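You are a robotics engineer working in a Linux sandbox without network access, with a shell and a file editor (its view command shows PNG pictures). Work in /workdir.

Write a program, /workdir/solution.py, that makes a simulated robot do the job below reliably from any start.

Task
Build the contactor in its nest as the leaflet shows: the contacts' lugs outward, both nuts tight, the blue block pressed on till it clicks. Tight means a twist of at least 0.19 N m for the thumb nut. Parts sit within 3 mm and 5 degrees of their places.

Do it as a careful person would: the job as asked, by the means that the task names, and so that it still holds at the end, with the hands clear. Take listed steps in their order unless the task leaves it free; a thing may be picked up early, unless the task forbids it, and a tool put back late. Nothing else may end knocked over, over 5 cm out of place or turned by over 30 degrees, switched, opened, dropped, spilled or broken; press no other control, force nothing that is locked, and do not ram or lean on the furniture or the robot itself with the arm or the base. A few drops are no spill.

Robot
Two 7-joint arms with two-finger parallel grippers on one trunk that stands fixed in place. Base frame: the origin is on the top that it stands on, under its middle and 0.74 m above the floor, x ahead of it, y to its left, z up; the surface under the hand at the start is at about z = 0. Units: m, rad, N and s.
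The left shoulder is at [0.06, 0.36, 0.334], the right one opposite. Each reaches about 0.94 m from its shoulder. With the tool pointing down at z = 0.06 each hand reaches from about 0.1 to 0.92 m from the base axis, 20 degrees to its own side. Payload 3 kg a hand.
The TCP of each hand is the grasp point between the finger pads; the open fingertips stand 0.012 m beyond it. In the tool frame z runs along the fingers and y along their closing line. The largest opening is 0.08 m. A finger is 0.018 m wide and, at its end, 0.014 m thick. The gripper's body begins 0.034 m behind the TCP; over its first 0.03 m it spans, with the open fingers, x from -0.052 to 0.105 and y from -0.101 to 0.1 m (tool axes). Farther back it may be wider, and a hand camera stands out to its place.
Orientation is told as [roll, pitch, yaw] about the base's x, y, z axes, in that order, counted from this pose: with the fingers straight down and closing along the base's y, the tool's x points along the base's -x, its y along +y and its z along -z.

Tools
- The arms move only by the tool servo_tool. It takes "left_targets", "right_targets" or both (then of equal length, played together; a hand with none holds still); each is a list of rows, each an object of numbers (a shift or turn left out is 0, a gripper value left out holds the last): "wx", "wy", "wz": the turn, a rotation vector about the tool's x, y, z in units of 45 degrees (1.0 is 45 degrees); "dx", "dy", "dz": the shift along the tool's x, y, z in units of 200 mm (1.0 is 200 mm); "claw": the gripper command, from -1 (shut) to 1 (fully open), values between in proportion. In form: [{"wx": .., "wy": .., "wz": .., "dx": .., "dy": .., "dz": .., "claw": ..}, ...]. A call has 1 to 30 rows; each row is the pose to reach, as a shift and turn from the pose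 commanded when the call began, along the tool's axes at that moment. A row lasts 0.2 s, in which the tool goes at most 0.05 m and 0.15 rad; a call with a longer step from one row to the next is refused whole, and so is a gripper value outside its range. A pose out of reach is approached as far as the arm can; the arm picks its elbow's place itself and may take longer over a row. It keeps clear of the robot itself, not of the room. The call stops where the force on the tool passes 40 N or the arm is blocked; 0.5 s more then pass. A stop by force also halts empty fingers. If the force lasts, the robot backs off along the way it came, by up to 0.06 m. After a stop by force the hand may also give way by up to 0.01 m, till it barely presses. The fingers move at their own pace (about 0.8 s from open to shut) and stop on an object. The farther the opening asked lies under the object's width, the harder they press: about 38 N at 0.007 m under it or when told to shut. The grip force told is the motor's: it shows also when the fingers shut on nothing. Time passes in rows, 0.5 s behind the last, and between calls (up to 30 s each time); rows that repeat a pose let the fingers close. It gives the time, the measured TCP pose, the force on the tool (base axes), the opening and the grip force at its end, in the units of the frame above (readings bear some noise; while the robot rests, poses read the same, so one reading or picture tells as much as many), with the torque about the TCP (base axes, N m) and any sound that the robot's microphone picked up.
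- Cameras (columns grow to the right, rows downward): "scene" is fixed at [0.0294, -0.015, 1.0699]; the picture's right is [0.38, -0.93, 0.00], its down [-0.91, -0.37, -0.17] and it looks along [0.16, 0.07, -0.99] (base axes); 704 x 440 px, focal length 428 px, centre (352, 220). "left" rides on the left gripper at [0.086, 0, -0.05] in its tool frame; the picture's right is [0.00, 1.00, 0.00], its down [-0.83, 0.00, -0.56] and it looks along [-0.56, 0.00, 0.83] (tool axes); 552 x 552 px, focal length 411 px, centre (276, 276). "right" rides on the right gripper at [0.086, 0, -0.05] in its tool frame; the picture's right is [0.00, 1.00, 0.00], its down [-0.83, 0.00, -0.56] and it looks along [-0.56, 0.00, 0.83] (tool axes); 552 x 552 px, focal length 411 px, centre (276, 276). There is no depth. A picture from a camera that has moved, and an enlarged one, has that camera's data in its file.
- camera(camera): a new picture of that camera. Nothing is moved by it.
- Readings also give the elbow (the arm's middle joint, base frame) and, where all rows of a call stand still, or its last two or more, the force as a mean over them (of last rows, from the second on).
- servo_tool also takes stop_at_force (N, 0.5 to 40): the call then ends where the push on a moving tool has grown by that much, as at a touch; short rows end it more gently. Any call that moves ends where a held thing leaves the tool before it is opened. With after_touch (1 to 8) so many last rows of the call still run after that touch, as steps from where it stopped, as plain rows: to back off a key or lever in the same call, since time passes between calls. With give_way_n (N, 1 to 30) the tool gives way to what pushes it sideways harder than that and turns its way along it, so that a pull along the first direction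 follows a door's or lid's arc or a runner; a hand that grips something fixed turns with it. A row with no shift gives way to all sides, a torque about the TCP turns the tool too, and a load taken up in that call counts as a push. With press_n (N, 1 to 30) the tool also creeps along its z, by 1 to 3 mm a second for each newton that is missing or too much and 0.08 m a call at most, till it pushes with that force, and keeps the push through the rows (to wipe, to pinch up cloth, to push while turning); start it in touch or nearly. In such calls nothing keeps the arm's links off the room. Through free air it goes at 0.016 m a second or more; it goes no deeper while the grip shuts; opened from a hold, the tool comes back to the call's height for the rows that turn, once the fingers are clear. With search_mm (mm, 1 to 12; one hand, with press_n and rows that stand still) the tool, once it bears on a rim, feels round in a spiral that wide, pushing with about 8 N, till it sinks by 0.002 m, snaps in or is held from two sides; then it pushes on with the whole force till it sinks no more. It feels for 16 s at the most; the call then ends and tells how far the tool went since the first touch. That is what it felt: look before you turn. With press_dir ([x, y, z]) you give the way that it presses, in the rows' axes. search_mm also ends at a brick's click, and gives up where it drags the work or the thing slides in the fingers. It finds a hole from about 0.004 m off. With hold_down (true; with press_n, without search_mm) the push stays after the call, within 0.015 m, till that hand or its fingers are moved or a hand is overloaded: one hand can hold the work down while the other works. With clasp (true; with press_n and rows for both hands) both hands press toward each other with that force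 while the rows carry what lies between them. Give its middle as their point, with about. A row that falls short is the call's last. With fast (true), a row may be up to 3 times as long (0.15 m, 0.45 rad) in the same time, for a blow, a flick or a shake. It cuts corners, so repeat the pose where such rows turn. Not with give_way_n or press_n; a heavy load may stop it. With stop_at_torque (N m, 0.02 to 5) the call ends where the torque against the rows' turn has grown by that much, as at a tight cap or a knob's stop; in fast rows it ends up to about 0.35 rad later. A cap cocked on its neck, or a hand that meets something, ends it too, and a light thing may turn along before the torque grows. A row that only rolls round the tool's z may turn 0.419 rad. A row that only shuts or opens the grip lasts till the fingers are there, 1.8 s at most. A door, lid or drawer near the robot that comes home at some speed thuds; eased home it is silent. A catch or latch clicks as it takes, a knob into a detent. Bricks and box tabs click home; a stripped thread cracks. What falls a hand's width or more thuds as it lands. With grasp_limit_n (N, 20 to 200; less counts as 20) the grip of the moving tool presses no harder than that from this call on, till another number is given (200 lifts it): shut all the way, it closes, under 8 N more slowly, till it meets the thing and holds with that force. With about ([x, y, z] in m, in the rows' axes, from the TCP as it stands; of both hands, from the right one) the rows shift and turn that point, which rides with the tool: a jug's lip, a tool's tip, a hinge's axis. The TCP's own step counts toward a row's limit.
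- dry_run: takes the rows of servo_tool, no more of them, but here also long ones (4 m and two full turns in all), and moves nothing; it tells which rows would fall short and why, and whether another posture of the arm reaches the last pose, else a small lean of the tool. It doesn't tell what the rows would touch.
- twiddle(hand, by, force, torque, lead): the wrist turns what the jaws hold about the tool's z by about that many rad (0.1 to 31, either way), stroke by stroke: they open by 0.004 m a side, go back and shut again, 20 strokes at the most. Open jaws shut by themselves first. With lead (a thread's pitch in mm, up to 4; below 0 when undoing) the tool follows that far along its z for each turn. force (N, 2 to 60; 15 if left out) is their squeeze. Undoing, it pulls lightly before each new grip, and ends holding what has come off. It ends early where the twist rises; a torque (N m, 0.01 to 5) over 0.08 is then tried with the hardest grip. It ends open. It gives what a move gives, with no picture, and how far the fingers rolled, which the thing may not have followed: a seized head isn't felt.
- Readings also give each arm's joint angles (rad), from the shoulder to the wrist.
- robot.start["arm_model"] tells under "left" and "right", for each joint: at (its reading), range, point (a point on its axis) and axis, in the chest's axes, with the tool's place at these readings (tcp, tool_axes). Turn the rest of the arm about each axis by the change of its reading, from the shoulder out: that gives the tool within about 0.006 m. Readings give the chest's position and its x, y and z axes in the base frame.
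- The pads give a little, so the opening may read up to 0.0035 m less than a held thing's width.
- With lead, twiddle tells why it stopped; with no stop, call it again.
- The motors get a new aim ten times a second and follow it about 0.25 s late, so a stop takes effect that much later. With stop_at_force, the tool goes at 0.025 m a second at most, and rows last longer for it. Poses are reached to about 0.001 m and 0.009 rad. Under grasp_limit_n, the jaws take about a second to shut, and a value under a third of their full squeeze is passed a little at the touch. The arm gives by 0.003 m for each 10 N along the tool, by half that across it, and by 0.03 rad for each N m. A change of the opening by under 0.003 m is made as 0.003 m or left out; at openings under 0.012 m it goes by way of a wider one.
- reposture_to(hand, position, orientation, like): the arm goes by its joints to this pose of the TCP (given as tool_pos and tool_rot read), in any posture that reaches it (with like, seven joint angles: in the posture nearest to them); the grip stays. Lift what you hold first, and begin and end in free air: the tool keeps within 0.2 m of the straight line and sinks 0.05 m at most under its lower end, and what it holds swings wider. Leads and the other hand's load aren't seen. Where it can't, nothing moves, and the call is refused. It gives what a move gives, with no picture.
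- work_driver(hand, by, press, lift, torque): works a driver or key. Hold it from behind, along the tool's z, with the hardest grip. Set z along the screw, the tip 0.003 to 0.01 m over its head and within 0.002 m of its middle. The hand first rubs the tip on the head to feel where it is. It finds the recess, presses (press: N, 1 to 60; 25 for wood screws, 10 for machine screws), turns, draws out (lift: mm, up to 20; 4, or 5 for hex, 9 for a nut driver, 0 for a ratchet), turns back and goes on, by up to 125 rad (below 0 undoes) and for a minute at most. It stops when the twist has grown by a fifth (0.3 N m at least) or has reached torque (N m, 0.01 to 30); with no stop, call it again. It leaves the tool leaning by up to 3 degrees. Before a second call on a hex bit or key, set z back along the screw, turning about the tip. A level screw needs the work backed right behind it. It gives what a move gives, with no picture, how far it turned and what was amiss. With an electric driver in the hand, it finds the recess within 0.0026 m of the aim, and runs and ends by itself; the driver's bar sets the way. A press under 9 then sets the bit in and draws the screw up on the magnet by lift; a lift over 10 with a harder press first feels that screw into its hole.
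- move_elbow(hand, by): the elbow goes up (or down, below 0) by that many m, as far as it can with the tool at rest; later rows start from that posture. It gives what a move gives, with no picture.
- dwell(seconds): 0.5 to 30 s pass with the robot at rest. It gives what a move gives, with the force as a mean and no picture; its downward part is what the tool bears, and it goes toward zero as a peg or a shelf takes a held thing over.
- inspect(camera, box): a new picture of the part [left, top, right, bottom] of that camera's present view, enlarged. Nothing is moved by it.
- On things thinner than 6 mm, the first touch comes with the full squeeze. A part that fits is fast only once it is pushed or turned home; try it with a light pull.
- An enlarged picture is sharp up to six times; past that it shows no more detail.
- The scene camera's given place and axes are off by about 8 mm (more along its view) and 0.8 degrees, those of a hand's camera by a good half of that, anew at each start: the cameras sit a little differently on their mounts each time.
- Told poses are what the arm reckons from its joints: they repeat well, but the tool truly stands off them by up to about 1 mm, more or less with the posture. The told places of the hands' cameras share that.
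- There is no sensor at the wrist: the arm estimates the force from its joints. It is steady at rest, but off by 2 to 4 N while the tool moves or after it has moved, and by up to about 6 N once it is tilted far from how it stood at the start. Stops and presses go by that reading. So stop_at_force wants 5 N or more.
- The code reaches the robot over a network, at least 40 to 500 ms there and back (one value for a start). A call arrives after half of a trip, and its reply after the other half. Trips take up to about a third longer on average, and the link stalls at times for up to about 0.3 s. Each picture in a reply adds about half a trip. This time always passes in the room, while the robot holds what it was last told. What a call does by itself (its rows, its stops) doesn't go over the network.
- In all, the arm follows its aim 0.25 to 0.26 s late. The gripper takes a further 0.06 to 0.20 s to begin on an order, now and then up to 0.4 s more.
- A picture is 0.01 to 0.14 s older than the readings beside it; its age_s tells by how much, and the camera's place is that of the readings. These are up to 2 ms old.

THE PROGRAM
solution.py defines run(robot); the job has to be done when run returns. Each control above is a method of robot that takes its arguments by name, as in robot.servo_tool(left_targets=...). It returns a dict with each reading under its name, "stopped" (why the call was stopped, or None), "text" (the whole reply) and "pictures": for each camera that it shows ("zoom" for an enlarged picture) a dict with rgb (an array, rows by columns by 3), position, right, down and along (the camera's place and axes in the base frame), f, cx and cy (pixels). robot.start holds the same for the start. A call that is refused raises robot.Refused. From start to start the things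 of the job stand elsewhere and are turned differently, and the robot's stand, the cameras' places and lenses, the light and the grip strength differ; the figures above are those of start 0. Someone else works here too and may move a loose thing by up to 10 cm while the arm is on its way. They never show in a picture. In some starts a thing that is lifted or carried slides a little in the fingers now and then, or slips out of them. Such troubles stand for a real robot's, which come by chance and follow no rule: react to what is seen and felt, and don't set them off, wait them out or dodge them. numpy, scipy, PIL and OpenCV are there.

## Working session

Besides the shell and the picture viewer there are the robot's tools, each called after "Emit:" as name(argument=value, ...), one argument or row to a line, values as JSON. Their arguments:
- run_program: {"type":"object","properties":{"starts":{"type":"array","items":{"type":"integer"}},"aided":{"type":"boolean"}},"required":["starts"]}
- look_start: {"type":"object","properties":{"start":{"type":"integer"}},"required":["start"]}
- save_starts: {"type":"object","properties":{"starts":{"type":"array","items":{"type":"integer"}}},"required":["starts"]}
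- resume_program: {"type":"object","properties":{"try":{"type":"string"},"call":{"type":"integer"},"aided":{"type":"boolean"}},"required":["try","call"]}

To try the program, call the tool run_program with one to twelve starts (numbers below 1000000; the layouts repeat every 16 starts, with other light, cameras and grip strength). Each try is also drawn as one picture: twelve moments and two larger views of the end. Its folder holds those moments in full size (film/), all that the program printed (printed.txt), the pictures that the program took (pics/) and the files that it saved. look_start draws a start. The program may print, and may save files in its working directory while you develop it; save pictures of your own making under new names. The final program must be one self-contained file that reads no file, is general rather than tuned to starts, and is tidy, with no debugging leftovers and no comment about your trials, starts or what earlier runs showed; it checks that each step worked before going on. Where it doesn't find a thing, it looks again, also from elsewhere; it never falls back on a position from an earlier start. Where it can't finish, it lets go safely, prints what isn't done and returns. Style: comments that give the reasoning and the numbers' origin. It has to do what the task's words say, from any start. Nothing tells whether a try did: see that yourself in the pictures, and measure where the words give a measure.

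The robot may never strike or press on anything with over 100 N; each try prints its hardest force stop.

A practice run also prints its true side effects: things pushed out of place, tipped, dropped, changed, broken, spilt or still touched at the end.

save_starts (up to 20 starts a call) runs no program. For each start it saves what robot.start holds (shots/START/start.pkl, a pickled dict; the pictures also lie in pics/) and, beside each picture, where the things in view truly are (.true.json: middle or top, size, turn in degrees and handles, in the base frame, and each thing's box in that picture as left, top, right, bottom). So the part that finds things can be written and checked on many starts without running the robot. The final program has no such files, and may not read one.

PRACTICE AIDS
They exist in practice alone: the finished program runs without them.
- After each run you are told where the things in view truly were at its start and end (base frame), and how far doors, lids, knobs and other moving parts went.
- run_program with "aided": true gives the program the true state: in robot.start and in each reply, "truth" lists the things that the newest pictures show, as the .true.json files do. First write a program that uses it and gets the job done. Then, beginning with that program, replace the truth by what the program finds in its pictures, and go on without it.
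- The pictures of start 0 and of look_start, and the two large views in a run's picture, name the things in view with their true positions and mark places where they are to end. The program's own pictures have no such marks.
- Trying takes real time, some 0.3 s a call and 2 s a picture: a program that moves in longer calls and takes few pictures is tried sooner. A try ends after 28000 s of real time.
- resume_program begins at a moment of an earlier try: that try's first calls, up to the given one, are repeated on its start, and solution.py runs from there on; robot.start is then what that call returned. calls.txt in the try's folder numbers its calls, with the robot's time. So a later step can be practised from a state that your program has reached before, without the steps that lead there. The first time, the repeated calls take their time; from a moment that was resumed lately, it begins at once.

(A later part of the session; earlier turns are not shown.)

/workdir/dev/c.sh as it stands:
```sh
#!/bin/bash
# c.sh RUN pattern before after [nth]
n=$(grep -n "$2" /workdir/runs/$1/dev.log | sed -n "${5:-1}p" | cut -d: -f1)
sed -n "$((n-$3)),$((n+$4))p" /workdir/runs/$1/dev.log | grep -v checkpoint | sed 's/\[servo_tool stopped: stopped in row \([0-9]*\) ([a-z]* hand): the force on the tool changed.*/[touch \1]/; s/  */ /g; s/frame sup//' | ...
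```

View /workdir/runs/043_start71/film.png

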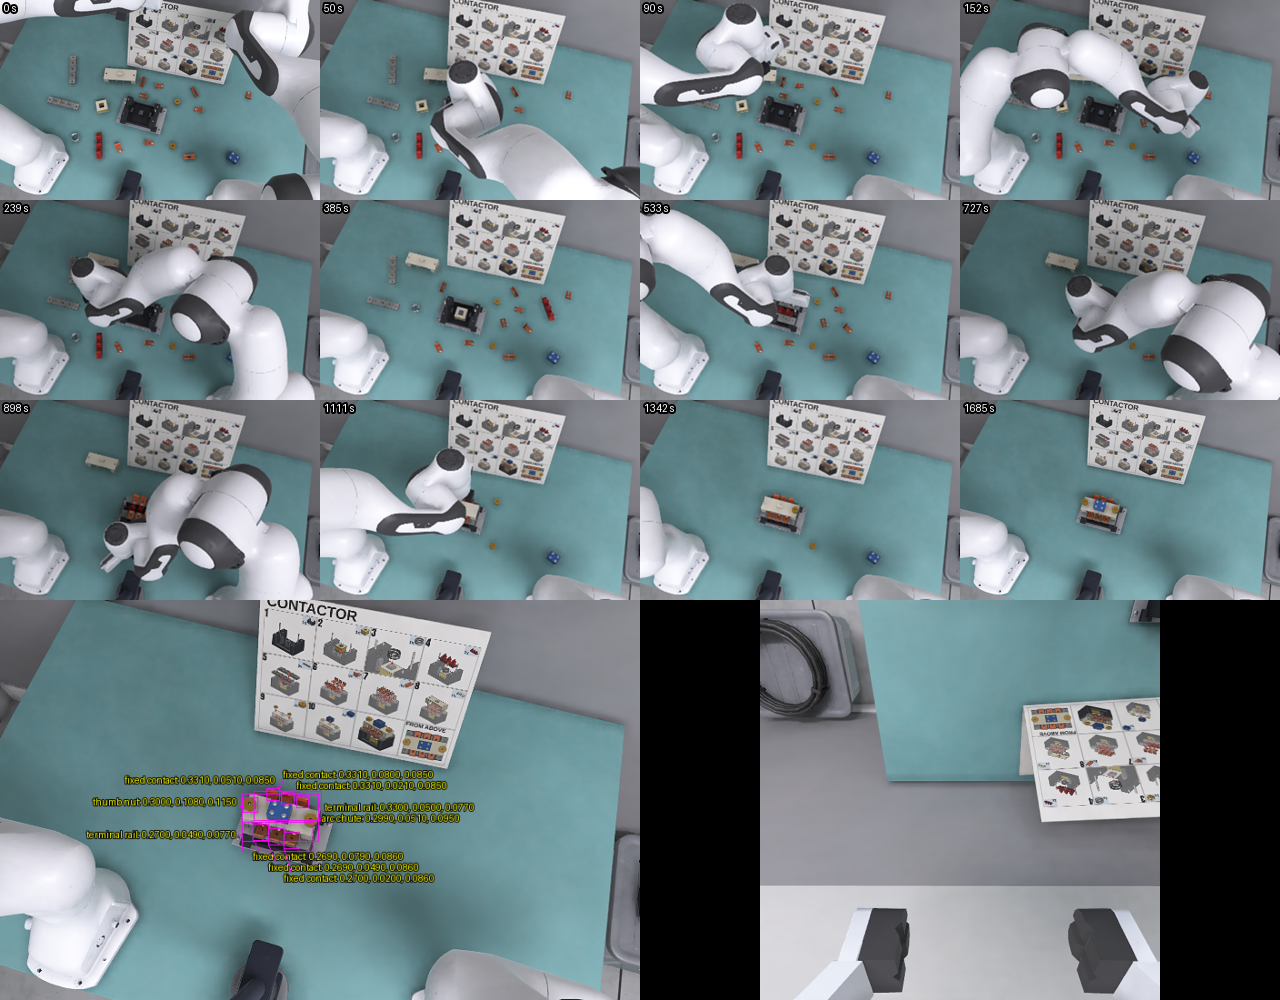

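```bash
cd /workdir && W=200 dev/c.sh 043_start71 "stops 10 mm" 22 30; echo ======; W=200 dev/c.sh 043_start71 "stops 8 mm" 16 22; echo =====; W=200 dev/c.sh 043_start71 "no clear way" 14 14
```

```text
 573 [touch 5]
 574 held -0.5 -0.7 -0.1 -0.2 -0.2 0.1 sup 0.81 open 15.0 pic 174
 574 off 0.3 0.7 9.8 0.1 -0.2 0.3  0.78 F [-0.1, 0.0, 1.3]
 574 left 9.8
 576 held -0.5 -0.7 -0.0 -0.2 -0.2 0.0 sup 0.77 open 15.0 pic 175
 576 off 0.4 0.7 14.1 0.2 -0.2 0.2  0.78 F [-0.3, 0.5, 0.1]
 578 held -0.5 -0.7 -0.0 -0.2 -0.2 0.0 sup 0.74 open 15.0 pic 176
 578 off 1.5 0.1 14.0 0.2 -0.3 0.2  0.78 F [-0.5, 0.3, -0.1]
 580 held -0.5 -0.7 -0.0 -0.2 -0.2 0.0 sup 0.74 open 15.0 pic 177
 580 off 0.5 -0.2 14.0 0.0 0.2 0.1  0.78 F [-0.3, 0.4, -0.4]
 581 [touch 5]
 582 held -0.5 -0.7 -0.1 -0.2 -0.2 0.1 sup 0.80 open 15.0 pic 178
 582 off 0.5 -0.5 9.8 -0.0 0.2 0.3  0.76 F [-0.1, 0.7, 2.0]
 582 left 9.8
 584 held -0.5 -0.7 -0.1 -0.2 -0.2 0.0 sup 0.76 open 15.0 pic 179
 584 off 0.4 0.3 13.6 0.0 0.2 0.1  0.78 F [0.6, -0.4, 0.9]
 586 held -0.5 -0.7 -0.0 -0.2 -0.2 0.0 sup 0.73 open 15.0 pic 180
 586 off -0.4 -0.9 14.5 0.0 0.2 0.1  0.80 F [0.0, 0.6, 0.0]
 587 [touch 5]
 588 held -0.4 -0.7 -0.0 -0.2 -0.2 0.1 sup 0.78 open 15.0 pic 181
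 588 off -0.6 -0.5 9.8 -0.1 0.2 0.2  0.77 F [-0.8, -0.7, 1.6]
 588 left 9.8
 589 >> Setback: the bridge stops 10 mm over its seat
 589 RECOVER at (286,50,114) 180d gripping True
 594 held -0.5 -0.7 0.0 -0.2 -0.3 0.2 sup 0.81 open 15.0 pic 182
 596 [touch 5]
 602 PICK bridge right (179,-0,0) 120d w 15.8 hand (179,-0,18) -150d -> MAT (140,60,0) 150d drop None rest 0 0
 610 took -0.3 -0.6 0.9 -0.0 0.3 -0.4 z 0.8 sup 0.80 open 15.0 pic 185
 615 held -0.1 -0.6 1.0 -0.0 0.3 -0.2 sup 0.50 open 15.0 pic 186
 617 [touch 5]
 622 PICK bridge right (140,60,0) 150d w 45.8 hand (140,60,17) -30d -> (0,0,83) -0d drop 0.0025 rest 0 0
 630 took -0.8 -0.1 -0.0 0.0 0.1 -0.2 z 0.9 sup 0.97 open 45.3 pic 189
 635 poor reg 0.54 pic 190
 635 held -0.9 -0.0 -0.2 -0.0 0.2 -0.3 sup 0.81 open 45.3 pic 190
 635 off 0.5 -1.8 25.3 0.2 -0.1 0.7  0.54 F [0.2, 0.1, 0.7]
 637 held -1.1 -0.1 -0.3 -0.0 0.2 -0.4 sup 0.83 open 45.3 pic 191
 637 off 1.0 -0.2 19.4 0.6 -0.1 -0.3  0.73 F [1.2, -1.4, 0.7]
 639 held -1.2 -0.1 -0.4 -0.1 0.3 -0.4 sup 0.84 open 45.3 pic 192
 639 off 0.2 -0.5 14.5 0.1 -0.3 0.4  0.77 F [0.1, -1.2, 0.3]
 641 held -1.2 -0.0 -0.4 -0.1 0.4 -0.4 sup 0.75 open 45.3 pic 193
 641 off -0.1 0.4 9.8 -0.1 0.0 -0.1  0.74 F [1.0, -1.7, 4.8]
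 642 [touch 3]
 643 held -1.3 -0.0 -0.4 -0.1 0.4 -0.4 sup 0.76 open 45.3 pic 194
 643 off 0.5 0.4 9.8 -0.1 0.0 -0.1  0.79 F [0.5, -1.0, 1.0]
 643 left 9.8
 645 held -1.2 -0.0 -0.4 -0.1 0.4 -0.4 sup 0.81 open 45.3 pic 195
 645 off -0.3 0.4 14.0 -0.0 -0.0 -0.2  0.77 F [0.3, -0.8, -0.7]
 646 [touch 5]
 647 held -1.3 -0.0 -0.4 -0.1 0.4 -0.4 sup 0.77 open 45.3 pic 196
 647 off 0.9 0.4 9.8 -0.1 0.0 -0.1  0.80 F [0.3, -0.9, 1.6]
 647 left 9.8

======
 666 [touch 3]
 667 held -1.4 0.0 -0.5 -0.0 0.5 -0.4 sup 0.76 open 45.3 pic 206
 667 off 1.1 0.4 8.4 -0.2 0.1 0.1  0.79 F [0.8, 1.2, 2.1]
 667 left 8.4
 669 held -1.5 -0.0 -0.6 -0.0 0.4 -0.5 sup 0.85 open 45.3 pic 207
 669 off 0.8 1.1 14.1 -0.2 0.1 0.1  0.78 F [0.9, 0.6, -0.7]
 671 held -1.5 0.0 -0.6 -0.0 0.4 -0.4 sup 0.86 open 45.3 pic 208
 671 off -0.4 -1.2 14.0 -0.2 0.1 0.3  0.79 F [0.2, 1.3, -0.2]
 673 held -1.5 0.0 -0.6 -0.0 0.4 -0.4 sup 0.86 open 45.3 pic 209
 673 off 0.4 -1.2 13.8 -0.3 0.1 -0.5  0.77 F [-0.4, 0.5, 0.1]
 675 held -1.5 0.0 -0.5 -0.0 0.5 -0.4 sup 0.76 open 45.3 pic 210
 675 off 0.5 -1.1 8.2 0.2 0.1 0.4  0.77 F [-1.3, -0.8, 3.6]
 676 [touch 3]
 677 held -1.5 0.0 -0.5 -0.0 0.5 -0.4 sup 0.76 open 45.3 pic 211
 677 off 0.9 -1.3 8.2 0.2 0.2 0.4  0.79 F [-0.7, -0.8, 1.1]
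 677 left 8.2
 678 >> Setback: the bridge stops 8 mm over its seat
 678 RECOVER at (301,50,116) -90d gripping True
 683 held -1.5 0.0 -0.5 -0.0 0.5 -0.4 sup 0.80 open 45.3 pic 212
 685 [touch 5]
 689 PICK bridge right (420,20,0) 150d w 45.8 hand (420,20,17) -30d -> (30,0,83) -0d drop 0.0025 rest 0 0
 696 took -0.7 0.2 -0.5 -0.5 0.1 0.3 z 0.4 sup 0.82 open 45.3 pic 215
 700 held 0.1 -0.4 -1.7 -0.5 -3.7 0.8 sup 0.74 open 45.0 pic 216
 700 off -1.9 -0.7 23.2 0.6 3.5 1.6  0.71 F [1.2, -0.2, 0.4]
 702 held 0.1 -0.4 -1.7 -0.5 -3.7 0.8 sup 0.74 open 45.0 pic 217
 702 off 0.7 -0.8 19.3 0.0 0.2 -0.3  0.79 F [-0.3, -0.9, -1.0]
 704 held 0.4 -0.4 -1.5 -0.5 -3.7 0.8 sup 0.69 open 45.0 pic 218
 704 off -0.1 0.6 14.4 -0.0 0.1 0.2  0.82 F [0.3, -0.4, -0.8]
 706 held 0.6 -0.4 -1.4 -0.5 -3.8 0.8 sup 0.72 open 45.0 pic 219
 706 off 0.1 -0.5 8.4 -0.2 0.2 0.1  0.79 F [0.2, 0.7, -0.9]
 708 held 0.6 -0.4 -1.4 -0.5 -3.9 0.8 sup 0.76 open 45.0 pic 220
 708 off 0.1 -0.4 3.3 -0.1 0.3 0.2  0.80 F [0.1, -0.8, 1.0]
 708 left 3.3
 711 SITS bridge 0.8 -0.8 0.4 -0.2 -1.0 -0.5 sup 0.74 0.44 0.39 0.49 0.42 pic 221
 723 new bridge (271,-124,-0) 34d rest 0 pic 226
 724 PICK bridge left (271,-124,-0) 34d w 45.8 hand (271,-124,17) 34d -> (0,0,83) -0d drop 0.0025 rest 0 0
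 727 reconsider bridge rest 0 pic 227

=====
 841 screw (31, 0.08, 15) False 8.378 z 129.2
 842 SITS nut -0.1 0.9 2.6 0.4 0.2 0.0 sup 0.58 0.88 0.88 0.90 0.86 0.28 0.30 pic 266
 844 [twiddle stopped: the twist at the wrist rose to the torque asked for]
 844 screw (31, 0.08, 15) True 12.025 z 128.4
 845 SITS nut -0.4 0.7 0.8 0.2 -0.3 -0.0 sup 0.95 0.96 0.96 0.26 0.24 0.23 0.27 pic 267
 847 [twiddle stopped: the twist at the wrist rose to the torque asked for]
 847 screw (2, 0.3, 60) True 0.489 z 127.0
 848 SITS nut -0.6 1.6 1.3 0.6 0.0 0.0 sup 0.89 0.95 0.96 0.26 0.26 0.25 0.25 pic 268
 850 [twiddle stopped: the twist at the wrist rose to the torque asked for]
 850 screw (2, 0.3, 60) True 0.017 z 128.1
 853 SITS nut -0.1 0.1 0.1 -0.2 -0.0 -0.0 sup 0.96 0.89 0.22 0.31 0.27 pic 269
 854 PICK block left (230,-336,-0) 68d w 39.8 hand (230,-336,24) -22d -> (0,-0,108) -0d drop 0.0 rest 0 0
 856 [reach] r as the arm can: row 19 (row 19: the arm would meet the other arm; short by 0.018 m and 0.087 rad)
 856 >> Setback: no clear way to the block
 856 RECOVER at (232,-318,154) -17d gripping False
 860 new block (233,-334,-0) 68d rest 0 pic 270
 861 PICK block left (233,-334,-0) 68d w 39.8 hand (233,-334,24) -22d -> (0,-0,108) -0d drop 0.0 rest 0 0
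 864 reconsider block rest 0 pic 271
 867 reconsider block rest 0 pic 272
 872 took -0.1 0.6 -0.5 -0.1 -0.1 0.4 z 0.4 sup 0.64 open 39.1 pic 273
 878 held -0.1 0.6 -0.4 -0.1 -0.1 0.4 sup 0.79 open 39.1 pic 274
 878 off -0.7 -0.6 23.2 -0.5 0.3 0.0  0.71 F [-5.2, 0.5, -0.3]
 880 held -0.1 0.6 -0.4 -0.1 -0.1 0.3 sup 0.81 open 39.1 pic 275
 880 off 0.8 0.9 14.2 -0.0 -0.1 0.0  0.81 F [-2.8, 1.2, -0.6]
 882 held -0.1 0.6 -0.4 -0.1 -0.1 0.3 sup 0.80 open 39.1 pic 276
 882 off -0.4 -0.6 9.9 -0.0 -0.1 -0.1  0.85 F [-2.4, -1.2, -0.9]
 884 held -0.0 0.6 -0.4 -0.1 -0.1 0.2 sup 0.78 open 39.1 pic 277
```

```bash
cd /workdir && cat src/90_job*
```

```text
# ---------------------------------------------------------------- planning

def hover(plan):
    """Where the hand waits over a part: the fingertips some 50 mm up, over any loose part."""
    hand = plan.part.T @ plan.grip.T
    return raised(hand, max(0.065, plan.part.top() + 0.025) - hand[2, 3])


def offer(plan):
    """Where the hand first holds a part over its target."""
    return raised(plan.target @ plan.grip.T, (25 if plan.drop is None else STEP_OF[plan.part.kind].clear) * MM)


def set_downs(relief, plan, spots):
    """The plan, completed with each of these spots that it has room for; each with its cost and the spot's number."""
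    yaw = yaw_of(plan.part.T @ plan.grip.T)
    for number, spot in enumerate(spots):
        target = spot @ plan.grip.leaves
        for cost, _ in picks(relief, plan.arm, target, [plan.grip]):
            spin = abs(wrap(yaw_of(target @ plan.grip.T) - yaw))
            yield cost + 0.3 * spin, number, plan._replace(target=target, drop=None)


def cargo(kind, inside):
    """Points of a held part, in the hand's frame."""
    return carry(inside, SHAPES[kind].points[::6])


class Planner(Bench):
    """Chooses which arm takes which part, how, and where to."""

    def __init__(self, robot):
        super().__init__(robot)
        self.failures = Counter()       # grips that went wrong, so that others are tried next
        self.shunned = []               # spots that turned out not to be bare

    def open_seats(self, step):
        seats = [self.frame.T @ flat(x * MM, y * MM, z * MM, yaw * DEG) for x, y, z, yaw in step.seats]
        taken = [part.seat[:3, 3] for part in self.placed if part.kind == step.kind]
        return [seat for seat in seats if all(norm(seat[:3, 3] - place) > 0.01 for place in taken)]

    def relief_for(self, step, others=()):
        """The bench as it will be when a step begins."""
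        earlier = STEPS[:STEPS.index(step)]
        built = [Thing(before.kind, seat) for before in earlier for seat in self.open_seats(before)]
        return Relief([*self.fixed, *built, *others])

    def handicap(self, arm, grip):
        """Changing arms costs a little; a grip that has failed, more."""
        return 0.7 * arm.parked + 1.5 * self.failures[arm, grip.T.tobytes()]

    def reaches(self, arm, part, grip, relief):
        """Tries a grip on a part in a dry run."""
        self.clear_for(arm)
        there = relief.route(arm, arm.aim, hover(Plan(arm, part, grip)))
        return there and arm.can([*thinned(there), part.T @ grip.T], grip.opening)

    def workable(self, plan, relief):
        """Tries the whole of a plan in a dry run."""
        arm, grip = plan.arm, plan.grip
        self.clear_for(arm)
        there = relief.route(arm, arm.aim, hover(plan))
        over = there and relief.route(arm, hover(plan), offer(plan), cargo(plan.part.kind, inv(grip.T)))
        if not over:
            return False
        poses = [*thinned(there), plan.part.T @ grip.T, hover(plan), *thinned(over), plan.target @ grip.T]
        return arm.can(poses, grip.opening)

    def choose(self, rated, relief, count=30):
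        """The cheapest plan that its arm can carry out."""
        plans = cheapest(((cost + self.handicap(plan.arm, plan.grip), plan) for cost, plan in rated), count)
        for arm in dict.fromkeys(plan.arm for plan in plans):
            for plan in plans:
                if plan.arm is arm and self.workable(plan, relief):
                    return plan
        return None

    def seating_plan(self, parts):
        """A plan that takes one of these parts straight to a seat."""
        relief, seats = self.relief(), self.open_seats(STEP_OF[parts[0].kind])
        rated = (pair for arm in self.arms for part in parts for pair in direct_plans(relief, arm, part, seats))
        return self.choose(rated, relief)

    def fetch_plan(self, part, choice, shunned=()):
        """A plan that sets a part down where it can be taken straight to its seat, or that turns a fallen one back."""
        step, relief = STEP_OF[part.kind], self.relief()
        rated = [(cost + self.handicap(arm, grip), (arm, grip)) for arm in self.arms
                 for cost, grip in picks(relief, arm, part.T, choice(part))]
        if not rated:
            return None
        others = [other for other in self.loose if other is not part]
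        without, later, seats = Relief(self.fixed + others), self.relief_for(step, others), self.open_seats(step)
        spots = free_spots(without, part.kind, part.T[:3, 3], [*self.shunned, *shunned])

        @lru_cache(None)
        def worth(number, rest):
            """What the next move would cost from a spot: to the seat or, if it is still not upright, another turn."""
            ahead = Thing(part.kind, spots[number] @ rests(part.kind)[rest].T)
            moves = (picks(without, arm, ahead.T, grips(ahead)) if rest else direct_plans(later, arm, ahead, seats)
                     for arm in self.arms)
            return min((cost for cost, _ in itertools.chain(*moves)), default=np.inf)

        for arm, grip in cheapest(rated, 100):
            if self.reaches(arm, part, grip, relief):
                plans = ((cost + worth(number, grip.rest), plan)
                         for cost, number, plan in set_downs(without, Plan(arm, part, grip), spots))
                plan = self.choose(itertools.islice((pair for pair in plans if pair[0] < np.inf), 30), relief, 8)
                if plan:
                    return plan
        return None

    def unblocking_plan(self, part, choice):
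        """A plan that fetches away a neighbour which stands in the way of a good grip on a part."""
        alone = Relief([*self.fixed, part])
        neighbours = {other: Relief([other]) for other in self.loose
                      if other is not part and norm(other.T[:2, 3] - part.T[:2, 3]) < 0.3}
        rated = []
        for arm in self.arms:
            for cost, grip in picks(alone, arm, part.T, choice(part)):
                blockers = [other for other, relief in neighbours.items()
                            if relief.tightness(arm, part.T @ grip.T, grip.opening) is None]
                if blockers:
                    rated.append((cost + len(blockers), (arm, grip, blockers)))
        # A leaning hand takes up to 0.25 m of room.
        fetch = lru_cache(None)(lambda other: self.fetch_plan(other, choice, [(part.T[:3, 3], 0.27)]))
        return first(fetch(other) for arm, grip, blockers in cheapest(rated, 40)
                     if self.reaches(arm, part, grip, alone) for other in blockers)

    def freeing_plan(self, parts):
        """A plan that moves one of these parts, or what is in its way; the usual grips are tried first."""
        return first(planner(part, choice) for choice in (grips, all_grips)
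                     for planner in (self.fetch_plan, self.unblocking_plan) for part in parts)

    def hemmed_in(self, part):
        """Whether the growing contactor would take the room that a hand needs for this part."""
        step = STEP_OF[part.kind]
        # Till the rails are on, it hardly outgrows the frame; and a hand takes no more room than 0.22 m.
        if STEPS.index(step) <= 3 or norm(part.T[:2, 3] - self.frame.T[:2, 3]) > 0.22:
            return False
        later = self.relief_for(step, [part])
        return not any(any(picks(later, arm, part.T, grips(part, False))) for arm in self.arms)


# ----------------------------------------------------------------- the job

# The aims, in the hand's x and y, of one try after another to seat a part.  The camera looks slantwise along x,
# and is least sure that way: a held part stands some 0.3 mm nearer to it than it seems.  Bores have 0.6 mm of play.
SHIFTS = (np.array([(0, 0), (0, 0), (-0.9, 0), (0.9, 0), (0, -0.8), (0, 0.8)]) - (0.3, 0)) * MM


def attempt(action, *arguments):
    """Says whether an action went through.  A setback is reported; a dead end is passed on."""
    try:
        action(*arguments)
    except DeadEnd:
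        raise
    except SETBACKS as trouble:
        print("Setback:", trouble)
        return False
    return True


class Job(Planner):
    """Carries the plans out, checks each one, and recovers from setbacks."""

    def __init__(self, robot):
        super().__init__(robot)
        self.plan = None        # the plan being carried out
        self.inside = None      # its part's pose in the hand's frame, while it is held
        self.imprint = None     # how its edges showed when it was taken

    # -- taking and setting down

    def sight(self, view, part):
        """Brings a part's pose up to date; says whether the view showed enough to tell that, or that it is gone."""
        if part.propped():
            if self.at_frame(part.middle()):
                self.register(view, [Thing(part.kind, part.T)])
            poses = lattice(span(2, 1.5), span(2, 1.5), 0, 0, 0, 0) @ part.T
            sureness, T = best_fit(view, part, poses, spread(1, 1, 0.5, 1, 1, 1), self.besides(part), 0.75)
            part.T = T if sureness > 0.45 else part.T
            return sureness > 0.45
        sure = part in self.note(view)
        if part in self.loose and part.kind in self.fallen:
            self.reconsider(view, part)
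        return sure or part not in self.loose

    def stand_over(self, plan):
        if not self.travel(plan.arm, hover(plan), opening=plan.grip.opening):
            raise Trouble(f"no clear way to the {plan.part.kind}")
        return plan.arm.look()

    def approach(self, plan):
        """Brings the open fingers round a part, after a look.  Gives False where it no longer lies as planned."""
        arm, part, grip = plan.arm, plan.part, plan.grip
        planned = part.T

        def as_planned():
            return (part in self.loose and norm(untwist(inv(planned) @ part.T) / spread(8, 8, 8, 8, 8, 8)) < 1
                    and self.relief().tightness(arm, part.T @ grip.T, grip.opening) is not None)

        view = self.stand_over(plan)
        if not self.sight(view, part):      # a leaning hand has a long part half out of its view
            wider = self.look_from(arm, round_about(part.middle(), yaw_of(arm.aim), 0.24))
            if wider:
                self.sight(wider, part)
                view = self.stand_over(plan) if as_planned() else wider
        for last in (False, False, True):
            if not as_planned():
                return False
            hand = part.T @ grip.T
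            goal = arm.eased(arm.corrected(arm.seen(view), hand), (1, 2, 3))    # the jaws have 5 mm to spare
            sideways = norm(goal[:2, 3] - arm.aim[:2, 3])
            arm.move([raised(goal, max(0.0, part.top() + 0.018 - hand[2, 3]))])
            if sideways < 3 * MM or last:
                break
            view = arm.look()
            self.sight(view, part)
        if arm.feel(goal, 4 * MM):
            if arm.aim[2, 3] - goal[2, 3] > 2 * MM:
                raise Trouble(f"the fingers met something over the {part.kind}")
            arm.rise(2 * MM)        # tips that bear on something would drag as they shut
        return True

    def measure_grip(self, plan):
        """The pads have squared the part up, and it still lies where it lay: the best time to measure it."""
        view, kind = plan.arm.look(), plan.part.kind
        if plan.part.propped() and self.at_frame(plan.part.middle()):
            self.register(view, [Thing(kind, plan.part.T)])
        hand, planned = plan.arm.seen(view), plan.part.T @ plan.grip.T
        ground = flat(*hand[:2, 3], 0, yaw_of(hand))
        part = Thing(kind, ground @ inv(flat(*planned[:2, 3], 0, yaw_of(planned))) @ plan.part.T)
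        poses = ground @ lattice(span(6, 1), span(2, 1), 0, 0, 0, 0) @ inv(ground) @ part.T
        sureness, part.T = best_fit(view, part, poses, part.freedom(1.5, 0.25, 2), self.assembly, 0.6)
        if sureness > 0.4:
            return inv(hand) @ part.T, imprint_of(view, part, self.assembly)
        if plan.drop is None:       # to be set down on the mat, it need not be known so well
            return inv(plan.grip.T), None
        raise Trouble(f"the {kind} is not to be seen in the fingers")

    def grasp(self, plan):
        """Shuts the fingers, measures how the part lies in them, and lifts it."""
        arm, grip = plan.arm, plan.grip
        if arm.grip(0) or arm.opening < 1 or grip.width and abs(arm.opening - grip.width + 1) > 4:
            raise Trouble(f"the fingers closed to {arm.opening:.1f} mm on the {plan.part.kind}")
        self.inside, self.imprint = self.measure_grip(plan) if grip.width else (inv(grip.T), None)
        self.loose.remove(plan.part)
        arm.rise(0.04, 0.015)

    def gripping(self):
        return self.inside is not None and self.plan.arm.opening > max(1.0, self.plan.grip.width - 5)

    def held(self, view):
        """Measures how the part lies in the fingers now; gives it as a thing in that view."""
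        hand, others = view.arm.seen(view), self.assembly
        part = Thing(self.plan.part.kind, hand @ self.inside, self.imprint)
        if not self.gripping():
            raise Trouble(f"the {part.kind} has slipped out of the fingers")
        if self.imprint is not None and len(view.visible(part, others)) > 0.4 * len(view.visible(part, ())):
            if follow(view, part, others) < 0.35:
                self.imprint = None
                raise Trouble(f"the {part.kind} has turned in the fingers")
            self.inside = inv(hand) @ part.T
        return part

    def bring(self, plan):
        if not self.travel(plan.arm, offer(plan), load=cargo(plan.part.kind, self.inside)):
            raise Trouble(f"no clear way with the {plan.part.kind}")

    def let_go(self, plan):
        plan.arm.grip(release(plan.grip))
        self.inside = None
        plan.arm.rise(max(0.02, offer(plan)[2, 3] + 0.015 - plan.arm.aim[2, 3]), 0.015)

    def set_down(self, plan):
        """Sets the held part down on the mat, by touch."""
        arm, grip, relief = plan.arm, plan.grip, self.relief()
        self.bring(plan)
        view = arm.look()
        part = self.held(view)
        self.note(view, [part])
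        landed = Thing(part.kind, plan.target @ inv(grip.leaves) @ rests(part.kind)[grip.rest].T)
        unknown = evidence(view, [*self.fixed, *self.loose, part])[silhouette(view, [landed]) > 0] > 0
        # A part whose pose in the fingers is not known may itself show as something unknown.
        if self.crowded(landed) or self.imprint is not None and unknown.sum() > 0.1 * unknown.size:
            self.shunned.append((landed.T[:3, 3], 0.07))
            raise Trouble(f"the spot for the {part.kind} is not bare")
        hand = plan.target @ inv(self.inside)
        if relief.tightness(arm, hand, release(grip)) is None:      # no room to make up for a slide in the fingers
            hand = plan.target @ grip.T
        goal = arm.corrected(arm.seen(view), hand)
        if not arm.feel(raised(goal, 6 * MM), 4 * MM):
            arm.feel(raised(goal, -1.5 * MM))
        self.let_go(plan)
        self.loose.append(landed)
        self.note(arm.look())

    # -- building in

    def base_of(self, plan):
        """The part that bears the plan's seat; None where the frame does."""
        bases = [part for part in self.placed if part.kind == STEP_OF[plan.part.kind].base]
        return min(bases, key=lambda part: norm(part.T[:3, 3] - plan.target[:3, 3]), default=None)

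    def seat_of(self, plan):
        base = self.base_of(plan)
        return flat(*base.T[:3, 3], yaw_of(base.T)) @ inv(base.seat) @ plan.target if base else plan.target

    def compare(self, plan):
        """Looks; gives the view, the hand's pose, and the pose that would seat its part."""
        view = plan.arm.look()
        if self.register(view, [Thing(plan.part.kind, plan.arm.seen(view) @ self.inside)]) < 0.3:
            raise Trouble("the frame is not to be seen where it stood")
        self.held(view)
        if tilt_of(self.inside) > 10 * DEG:     # the fingers would no longer fit in beside the seat
            raise Trouble(f"the {plan.part.kind} hangs askew in the fingers")
        return view, plan.arm.seen(view), self.seat_of(plan) @ inv(self.inside)

    def offset(self, now, wanted):
        """How far the held part is off its seat, for a pair of hand poses from compare."""
        return ((now - wanted) @ self.inside)[:3, 3]

    def line_up(self, plan, heights, shift):
        """Comes down over the seat by stages, correcting at each; gives the aim that will seat the part."""
        arm = plan.arm
        for height in heights:
            _, now, wanted = self.compare(plan)
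            wanted = wanted @ flat(*shift)
            goal = arm.corrected(now, wanted)
            off, askew = norm(self.offset(now, wanted)[:2]), norm(untwist(inv(now) @ wanted)[3:])
            if now[2, 3] - wanted[2, 3] < heights[-1] + 1.5 * MM and off < 0.75 * MM and askew < 0.7 * DEG:
                break
            across = [raised(goal, arm.aim[2, 3] - goal[2, 3])] if off > 2 * MM else []
            arm.move([*across, raised(goal, height)], stride=0.01, stop_at_force=2 * TOUCH)
        return goal

    def lower(self, plan, goal):
        """Goes down toward the seat by touch; gives how far the part is then seen to be over it."""
        step = STEP_OF[plan.part.kind]
        # The carrier rocks on its spring too lightly to be felt.  So a bridge first goes
        # just past its post's tip, and only goes on if the carrier is seen to have stayed put.
        rocks = step.base == "carrier"
        lowest = plan.drop or -1 * MM
        for height in ((step.entry - 4) * MM, lowest) if rocks else (lowest,):
            stopped = plan.arm.feel(raised(goal, height))
            view, now, wanted = self.compare(plan)
            around = [*self.assembly, Thing(step.kind, now @ self.inside)]
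            if rocks and support(view, self.base_of(plan), around) < 0.45:
                return step.entry * MM
            if stopped:
                break
        return self.offset(now, wanted)[2]

    def insert(self, plan):
        """Brings the held part onto its seat, till it is there by touch and by sight."""
        arm, step = plan.arm, STEP_OF[plan.part.kind]
        over = (step.entry + 2.5) * MM
        # A nut rests on the first turn of the thread, 4.5 mm up; the block on its catch, 1 mm up.
        enough = {"nut": 7, "block": 2.5}.get(step.kind, 1.5) * MM + plan.drop
        for number, shift in enumerate(SHIFTS):
            goal = self.line_up(plan, ([] if number else [over + 5 * MM]) + [over] * 4, shift)
            left = self.lower(plan, goal)
            if left >= enough and step.kind in SNUG:
                arm.grope()
                left = self.offset(*self.compare(plan)[1:])[2]
            if left < enough:
                return
            arm.rise(goal[2, 3] + over - arm.aim[2, 3], 5 * MM)
        raise Trouble(f"the {step.kind} stops {left / MM:.0f} mm over its seat")

    def sitting(self, plan, view, heights):
        """For a part that was let go at its seat: its support and pose at each of these heights (mm)."""
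        kind = plan.part.kind
        self.register(view, [Thing(kind, self.seat_of(plan))])
        # Its pin or walls leave a part about 0.6 mm of play.
        freedom, found = spread(0.6, 0.6, 0.3, 0.7, 0.7, 2 * bool(PERIODS[kind])), []
        for height in heights:
            part = Thing(kind, raised(self.seat_of(plan), height * MM))
            poses = part.T @ lattice(span(1, 0.8), span(1, 0.8), 0, 0, 0, 0)
            found.append(best_fit(view, part, poses, freedom, self.assembly, 0.5, 3))
        return found

    def centre_on_nut(self, plan):
        """Sets the open fingers level with the nut again, and round its axis; gives its height over the seat."""
        arm = plan.arm
        for _ in range(3):
            view = arm.look()
            sureness, T = max(self.sitting(plan, view, range(7)), key=rating_of)
            if sureness > 0.5:
                hand = arm.seen(view)
                arm.move([arm.corrected(hand, flat(*T[:2, 3], T[2, 3] + plan.grip.T[2, 3], yaw_of(hand)))])
                return T[2, 3] - plan.target[2, 3]
            # The wrist turns toward the middle of its range, for a look from another side.
            arm.move([arm.aim @ flat(yaw=-0.7 * arm.side * np.sign(arm.wrists(arm.aim[None])[1][0]))])
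        raise Trouble("a nut is not to be seen on its stud")

    def run_down(self, plan):
        """Runs the nut down its stud with a light twist."""
        arm, off_centre, self.inside = plan.arm, abs(self.inside[0, 3]), None
        if off_centre > 1.5 * MM:
            arm.grip(plan.grip.opening)
            self.centre_on_nut(plan)
        for _ in range(10):     # the thread takes 35 rad, and a call ends after some 15
            bound = arm.screw(31, 0.08, 15)
            down = self.centre_on_nut(plan) < 2 * MM
            if bound and down:
                return
            if bound:           # it has caught askew
                arm.screw(-4, 0.3, 60)
        raise Trouble("a nut does not run down its stud")

    def tighten(self, plan):
        """Twists with the hardest grip till the wrist has twice felt well over the 0.19 N m asked."""
        felt = 0
        # The pads slip near 0.4 N m; a weak grip may have to do with less than 0.3.
        for torque in (0.3, 0.3, 0.3, 0.3, 0.26, 0.26, 0.26, 0.23, 0.23, 0.23):
            felt += plan.arm.screw(2, torque, 60)
            if felt == 2:
                return
            self.centre_on_nut(plan)
        raise Trouble("a nut does not get tight")

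    def fasten(self, plan):
        try:
            self.run_down(plan)
            self.tighten(plan)
        except SETBACKS as trouble:     # a nut that is on its thread cannot be lifted off for a new start
            raise DeadEnd(trouble) from None

    def press(self, plan):
        """Presses the block on till it is heard to click; a push fit takes 30 N at the most."""
        for force in (20, 30):
            if not plan.arm.clicked():
                plan.arm.push(force)
        if not plan.arm.clicked():
            raise Trouble("the block does not click")

    def check(self, plan, done):
        """Books a part that has left the fingers, if it is seen to sit and nothing else is to be done to it.

        One that hangs higher on its pin, or is not fastened, is loose again.
        """
        arm, kind, perched = plan.arm, plan.part.kind, []
        view = arm.look()
        for roll in (0.6, -1.2, 2, None):
            (sureness, T), *higher = found = self.sitting(plan, view, (0, 3.5, 6, 9, 12))
            perched.append(max(higher if done else found, key=rating_of))
            # The spring's bright wire shows its edges poorly.
            if done and sureness > max(0.45 if kind == "spring" else 0.55, perched[-1][0] - 0.05):
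                part = Thing(kind, T)
                part.seat = plan.target
                self.placed.append(part)
                return True
            if roll:
                view = self.look_from(arm, round_about(plan.target[:3, 3], yaw_of(arm.aim) + roll, 0.18)) or arm.look()
        sureness, T = max(perched, key=rating_of)
        if sureness > 0.55:
            self.loose.append(Thing(kind, T))
        return False

    def build_in(self, plan):
        kind = plan.part.kind
        self.bring(plan)
        plan.arm.sounds.clear()
        self.insert(plan)
        if kind == "nut":
            self.fasten(plan)
        if kind == "block":
            self.press(plan)
        self.let_go(plan)
        if not self.check(plan, True):
            raise (DeadEnd if kind in FASTENED else Trouble)(f"the {kind} is not to be seen sitting in its place")

    # -- the order of work

    def carry_out(self, plan):
        self.plan = plan
        if self.approach(plan):
            self.grasp(plan)
            if plan.drop is None:
                self.set_down(plan)
            else:
                self.build_in(plan)
        else:
            self.failures[plan.arm, plan.grip.T.tobytes()] += 0.3
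        self.plan = None

    def put_back(self):
        """Sets the held part down on the nearest free spot."""
        arm, kind, relief = self.plan.arm, self.plan.part.kind, self.relief()
        spots = free_spots(relief, kind, arm.aim[:3, 3], self.shunned)
        rated = ((cost, plan) for cost, _, plan in set_downs(relief, self.plan, spots))
        for plan in cheapest(itertools.islice(rated, 60)):
            way = relief.route(arm, arm.aim, offer(plan), cargo(kind, self.inside))
            if way and arm.can([*thinned(way), plan.target @ plan.grip.T]):
                return self.set_down(plan)
        raise Trouble(f"there is no spot to set the {kind} down")

    def back_off(self):
        """Takes the hand up clear after a setback; fingers that hold nothing open first."""
        arm = self.plan.arm
        if not self.gripping():
            self.inside = None
            arm.grip(max(arm.opening, release(self.plan.grip)))
        arm.rise(max(0.0, (0.17 if self.at_frame(arm.aim[:3, 3]) else 0.07) - arm.aim[2, 3]), 0.01)

    def recover(self):
        """Frees the hand after a setback, and finds the part again."""
        plan, arm = self.plan, self.plan.arm
        self.failures[arm, plan.grip.T.tobytes()] += 1
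        over_seat = self.inside is not None and plan.drop is not None and norm((arm.aim - offer(plan))[:2, 3]) < 0.03
        self.back_off()
        if self.gripping():
            self.put_back()
        elif not (over_seat and self.check(plan, plan.part.kind not in FASTENED)):
            self.loose = [part for part in self.loose if part is not plan.part]
            self.find_again(plan.part.kind, arm.aim[:3, 3])
        self.plan = None

    def next_plan(self, step):
        """The next thing to do toward a step: to build a part in, to fetch one nearer, or to make room."""
        for arm in self.arms:
            if abs(arm.read("joint angles")[2]) > 1.3:      # the elbow has drifted aside
                self.park(arm)
        if not any(part.kind == step.kind for part in self.loose):
            self.find_again(step.kind, self.frame.middle())
        # First to go are parts that lie on others, and those that the contactor will hem in.
        plan = self.freeing_plan([part for part in self.loose if part.propped() and part.kind != step.kind])
        if not plan and not self.placed:
            plan = first(self.fetch_plan(part, grips) for part in self.loose if self.hemmed_in(part))
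        parts = [part for part in self.loose if part.kind == step.kind]
        if not parts:
            raise DeadEnd(f"no further {step.kind} is to be seen")
        parts = [part for part in parts if part.propped()] or parts
        plan = plan or self.seating_plan(parts) or self.freeing_plan(parts)
        if not plan:        # they are looked for anew, in case they were misjudged
            self.loose = [part for part in self.loose if part not in parts]
            self.find_again(step.kind, parts[0].middle())
            raise Trouble(f"no {step.kind} can be taken from where it lies")
        return plan

    def advance(self, step):
        if self.plan:       # the last one was broken off
            self.recover()
        else:
            self.carry_out(self.next_plan(step))

    def add_part(self, step):
        """Works till one more part of this step sits."""
        count, setbacks = len(self.placed), 0
        for _ in range(40):
            setbacks += not attempt(self.advance, step)
            if len(self.placed) > count:
                return
            if setbacks > 7:
                break
        raise Trouble(f"no further {step.kind} could be built in")

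    def work(self):
        if not any(attempt(self.take_stock) for _ in range(3)):
            raise Trouble("the bench could not be surveyed")
        for step in STEPS:
            while self.open_seats(step):
                self.add_part(step)

    def withdraw(self):
        """Leaves nothing in the fingers, and takes both hands clear."""
        if self.plan:
            with suppress(*SETBACKS):
                self.back_off()
                if self.gripping():
                    self.put_back()
        if self.gripping():     # it found no free spot: the part is lowered till it rests, where the hand is
            with suppress(*SETBACKS):
                self.plan.arm.feel(raised(self.plan.arm.aim, -self.plan.arm.aim[2, 3]), 5 * MM)
            with suppress(*SETBACKS):
                self.plan.arm.grip(release(self.plan.grip))
        for arm in self.arms:
            with suppress(*SETBACKS):
                self.park(arm)


def run(robot):
    job = Job(robot)
    try:
        job.work()
        print("The contactor is built.")
    except Trouble as trouble:
        left = ", ".join(f"{count} x {kind}" for kind, count in job.wanted().items())
        print(f"Not finished: {trouble}.  Not built in: {left}.")
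    job.withdraw()
```

```bash
cd /workdir && grep -n "SITS\|PICK" runs/043_start71/dev.log | cut -c1-170 | sed -n 1,60p; W=200 dev/c.sh 043_start71 "stops 10 mm" 55 -20
```

```text
7:  62 PICK contact left (386,71,-0) 1d w 2.9 hand (386,55,24) -179d -> MAT (320,-120,0) -60d drop None rest 0 0
12:  81 PICK contact left (448,17,0) -165d w 2.9 hand (446,34,26) -165d tilt 15 -> MAT (320,-220,0) 150d drop None rest 0 0
16:  99 PICK chute left (441,186,0) 102d w 49.9 hand (430,240,27) 102d -> MAT (480,280,0) 90d drop None rest 0 0
22: 123 PICK bridge left (446,88,0) 93d w 15.8 hand (448,89,19) -177d tilt 15 -> MAT (400,160,0) 90d drop None rest 0 0
26: 144 PICK coil right (293,214,-0) 29d w 42 hand (296,209,34) -61d -> (0,0,12) -90d drop 0.0 rest 0 0
33: 159 PICK coil right (319,234,0) 48d w 42 hand (315,230,34) -132d -> (0,0,12) 0d drop 0.0 rest 0 0
48: 181    SITS coil 0.6 -0.2 0.7 -0.0 -0.6 -0.1 sup 0.86 0.82 0.50 0.34 0.27 pic 56
53: 190 PICK carrier right (140,170,0) 20d w 73.8 hand (140,170,28) -70d -> MAT (420,-280,0) 30d drop None rest 0 0
63: 220 PICK spring left (142,274,-0) 0d w 31.6 hand (145,268,21) 120d tilt 55 -> MAT (280,240,0) 60d drop None rest 0 0
68: 246 PICK spring right (281,240,0) 60d w 31.6 hand (281,240,16) -40d -> (0,0,40) -40d drop 0.0 rest 0 0
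72: 252 PICK spring right (276,240,0) -0d w 31.6 hand (276,240,16) -40d -> (0,0,40) -100d drop 0.0 rest 0 0
84: 272    SITS spring -1.3 0.2 -0.1 1.0 0.4 -0.0 sup 0.58 0.55 0.46 0.38 0.35 pic 75
86: 273 PICK carrier right (419,-280,1) 30d w 17.8 hand (419,-280,29) -150d -> (0,-0,55) -0d drop 0.0 rest 0 0
104: 297    SITS carrier 0.4 -0.2 0.6 0.0 -0.0 -0.3 sup 0.61 0.57 0.53 0.41 0.34 pic 84
106: 298 PICK rail right (264,373,0) 91d w 65 hand (264,373,28) 1d -> (0,30,66) 0d drop 0.0 rest 0 0
119: 323    SITS rail 0.2 -0.3 -0.2 0.0 -0.0 0.1 sup 0.74 0.33 0.27 0.24 0.21 pic 92
121: 329 PICK rail left (418,395,-0) 20d w 65 hand (418,395,27) 110d -> (0,-30,66) 0d drop 0.0 rest 0 0
132: 350    SITS rail 0.4 -0.5 0.1 -0.1 -0.0 -0.0 sup 0.83 0.66 0.28 0.27 0.26 pic 99
134: 351 PICK contact left (320,-120,0) -60d w 2.9 hand (306,-128,24) 120d -> (-30,30,76) 180d drop 0.002 rest 0 0
145: 371    SITS contact 0.0 0.5 -0.1 0.4 -0.2 0.1 sup 0.86 0.63 0.59 0.41 0.43 pic 106
147: 372 PICK contact left (315,-219,0) 150d w 2.9 hand (323,-204,24) 150d -> (-30,-30,76) -0d drop 0.002 rest 0 0
158: 394    SITS contact 1.1 -0.6 0.3 0.1 -0.3 0.4 sup 0.82 0.62 0.46 0.40 0.35 pic 114
160: 395 PICK contact left (389,-164,0) 0d w 2.9 hand (389,-181,24) 0d -> (0,-30,76) 0d drop 0.002 rest 0 0
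171: 417    SITS contact 0.6 -0.6 -0.1 -0.0 -0.4 -0.0 sup 0.91 0.68 0.68 0.57 0.47 pic 122
173: 422 PICK contact right (507,-353,0) -88d w 2.9 hand (491,-353,24) -88d -> (-0,30,76) 180d drop 0.002 rest 0 0
184: 445    SITS contact 0.9 -0.1 0.1 -0.3 0.9 0.4 sup 0.76 0.55 0.58 0.35 0.28 pic 130
186: 446 PICK contact right (147,96,0) 130d w 2.9 hand (160,106,24) -50d -> (30,-30,76) -0d drop 0.002 rest 0 0
197: 468    SITS contact 0.5 -0.6 0.2 0.2 1.4 -1.0 sup 0.81 0.55 0.47 0.30 0.31 pic 137
199: 469 PICK contact right (200,-12,0) -169d w 2.9 hand (197,4,24) -169d -> (30,30,76) 180d drop 0.002 rest 0 0
210: 491    SITS contact 0.8 0.8 0.4 -0.3 1.0 1.3 sup 0.69 0.55 0.40 0.28 0.24 pic 144
212: 492 PICK bridge right (401,161,0) 90d w 45.8 hand (401,161,17) -90d -> (-30,-0,83) 0d drop 0.0025 rest 0 0
226: 516    SITS bridge -0.1 0.1 -0.1 -0.1 -1.5 -0.6 sup 0.64 0.41 0.39 0.38 0.46 pic 153
228: 520 PICK bridge left (194,-173,-0) 19d w 45.8 hand (194,-173,17) 19d -> (-0,0,83) 0d drop 0.0025 rest 0 0
231: 528 PICK bridge right (458,-132,0) 129d w 15.8 hand (448,-140,18) -141d -> (-0,0,83) 0d drop 0.006500000000000001 rest 0 0
298: 602 PICK bridge right (179,-0,0) 120d w 15.8 hand (179,-0,18) -150d -> MAT (140,60,0) 150d drop None rest 0 0
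303: 622 PICK bridge right (140,60,0) 150d w 45.8 hand (140,60,17) -30d -> (0,0,83) -0d drop 0.0025 rest 0 0
367: 689 PICK bridge right (420,20,0) 150d w 45.8 hand (420,20,17) -30d -> (30,0,83) -0d drop 0.0025 rest 0 0
380: 711    SITS bridge 0.8 -0.8 0.4 -0.2 -1.0 -0.5 sup 0.74 0.44 0.39 0.49 0.42 pic 221
383: 724 PICK bridge left (271,-124,-0) 34d w 45.8 hand (271,-124,17) 34d -> (0,0,83) -0d drop 0.0025 rest 0 0
402: 752    SITS bridge 0.6 -1.1 0.3 0.2 0.4 -0.2 sup 0.94 0.58 0.49 0.45 0.57 pic 237
404: 753 PICK chute left (480,280,0) 90d w 49.9 hand (480,280,34) 90d -> (0,0,76) 0d drop 0.0 rest 0 0
418: 775    SITS chute 0.5 0.6 0.6 0.0 -0.1 0.1 sup 0.88 0.89 0.51 0.48 0.44 pic 245
420: 776 PICK nut left (397,-73,-0) 0d w 24.4 hand (397,-73,18) 80d -> (-58,0,108) -100d drop 0.0 rest 0 0
434: 797    SITS nut -0.1 -0.6 3.0 0.1 -0.1 0.0 sup 0.39 0.86 0.91 0.93 0.93 0.30 0.27 pic 253
436: 800    SITS nut -0.1 -1.4 1.3 -0.3 -0.2 -0.0 sup 0.90 0.92 0.93 0.65 0.26 0.26 0.25 pic 254
439: 803    SITS nut 0.5 -0.9 0.7 -0.1 -0.2 0.0 sup 0.94 0.97 0.97 0.24 0.23 0.20 0.20 pic 255
442: 806    SITS nut 0.3 -0.8 0.5 0.0 -0.1 0.0 sup 0.93 0.94 0.91 0.27 0.22 0.21 0.22 pic 256
445: 811    SITS nut -0.2 -0.4 0.0 0.1 0.3 0.0 sup 1.00 0.77 0.24 0.33 0.38 pic 257
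447: 816 PICK nut left (216,-102,0) -0d w 24.4 hand (216,-102,18) -0d -> (58,0,108) -100d drop 0.0 rest 0 0
464: 839    SITS nut 0.5 -0.7 3.6 -0.4 -0.6 0.0 sup 0.31 0.85 0.90 0.88 0.94 0.88 0.24 pic 265
466: 842    SITS nut -0.1 0.9 2.6 0.4 0.2 0.0 sup 0.58 0.88 0.88 0.90 0.86 0.28 0.30 pic 266
469: 845    SITS nut -0.4 0.7 0.8 0.2 -0.3 -0.0 sup 0.95 0.96 0.96 0.26 0.24 0.23 0.27 pic 267
472: 848    SITS nut -0.6 1.6 1.3 0.6 0.0 0.0 sup 0.89 0.95 0.96 0.26 0.26 0.25 0.25 pic 268
475: 853    SITS nut -0.1 0.1 0.1 -0.2 -0.0 -0.0 sup 0.96 0.89 0.22 0.31 0.27 pic 269
477: 854 PICK block left (230,-336,-0) 68d w 39.8 hand (230,-336,24) -22d -> (0,-0,108) -0d drop 0.0 rest 0 0
483: 861 PICK block left (233,-334,-0) 68d w 39.8 hand (233,-334,24) -22d -> (0,-0,108) -0d drop 0.0 rest 0 0
501: 891    SITS block 0.6 1.1 -0.2 -0.6 0.0 0.2 sup 0.82 0.50 0.22 0.21 0.16 pic 279
 545 off -0.3 -0.9 14.9 -0.4 0.1 -0.1  0.77 F [-0.4, -1.0, 0.6]
 546 [touch 5]
 547 held -0.4 -0.8 0.0 -0.1 -0.2 0.1 sup 0.79 open 15.0 pic 161
 547 off -0.5 -0.9 10.0 0.0 -0.2 -0.1  0.76 F [0.4, 0.1, 1.5]
 547 left 10.0
 549 held -0.4 -0.7 0.1 -0.1 -0.3 0.1 sup 0.81 open 15.0 pic 162
 549 off -0.4 -1.0 12.8 0.2 -0.2 -0.1  0.77 F [0.3, -0.6, -0.5]
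 551 held -0.4 -0.7 0.1 -0.1 -0.3 0.1 sup 0.80 open 15.0 pic 163
 551 off -0.7 -0.1 13.7 0.2 -0.2 -0.1  0.77 F [-0.2, -0.4, -1.3]
 552 [touch 5]
 553 held -0.3 -0.7 0.1 -0.1 -0.2 0.1 sup 0.83 open 15.0 pic 164
 553 off 0.3 -0.1 9.9 0.1 -0.2 -0.1  0.75 F [0.1, -0.7, 0.0]
 553 left 9.9
 555 held -0.4 -0.7 0.1 -0.1 -0.3 0.0 sup 0.78 open 15.0 pic 165
 555 off 0.2 0.4 14.3 0.2 -0.2 -0.4  0.76 F [0.7, 0.0, -1.1]
 557 held -0.4 -0.7 0.0 -0.1 -0.2 0.0 sup 0.77 open 15.0 pic 166
 557 off 0.9 -1.6 14.0 0.2 -0.2 0.1  0.77 F [-0.1, -0.2, -0.4]
 559 held -0.5 -0.7 -0.0 -0.2 -0.2 0.0 sup 0.77 open 15.0 pic 167
 559 off -0.7 -1.9 13.8 0.2 -0.2 0.2  0.77 F [0.6, 0.4, 0.8]
 561 held -0.5 -0.7 -0.0 -0.2 -0.2 0.0 sup 0.77 open 15.0 pic 168
 561 off 0.0 -0.7 13.6 0.2 -0.2 0.0  0.78 F [0.9, 0.4, 0.4]
 562 [touch 5]
 563 held -0.5 -0.7 -0.0 -0.2 -0.2 0.0 sup 0.82 open 15.0 pic 169
 563 off 0.4 -1.2 9.8 0.1 -0.2 0.1  0.75 F [0.2, -0.3, 1.4]
 563 left 9.8
 565 held -0.5 -0.7 -0.0 -0.2 -0.2 0.0 sup 0.77 open 15.0 pic 170
 565 off 0.5 -1.3 13.7 0.1 -0.2 0.1  0.78 F [-0.3, -0.3, 0.0]
 567 held -0.5 -0.7 -0.0 -0.2 -0.2 0.0 sup 0.78 open 15.0 pic 171
 567 off 0.6 1.4 13.4 0.1 -0.1 0.0  0.78 F [1.4, -0.6, 0.6]
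 569 held -0.5 -0.7 -0.0 -0.2 -0.2 0.0 sup 0.75 open 15.0 pic 172
 569 off -0.8 0.4 14.8 0.1 -0.2 0.1  0.77 F [1.4, -1.3, 0.4]
 571 held -0.6 -0.7 -0.1 -0.2 -0.2 0.0 sup 0.77 open 15.0 pic 173
 571 off 0.4 -0.2 13.7 0.2 -0.2 -0.0  0.78 F [0.0, -1.4, 1.0]
 573 [touch 5]
 574 held -0.5 -0.7 -0.1 -0.2 -0.2 0.1 sup 0.81 open 15.0 pic 174
 574 off 0.3 0.7 9.8 0.1 -0.2 0.3  0.78 F [-0.1, 0.0, 1.3]
```

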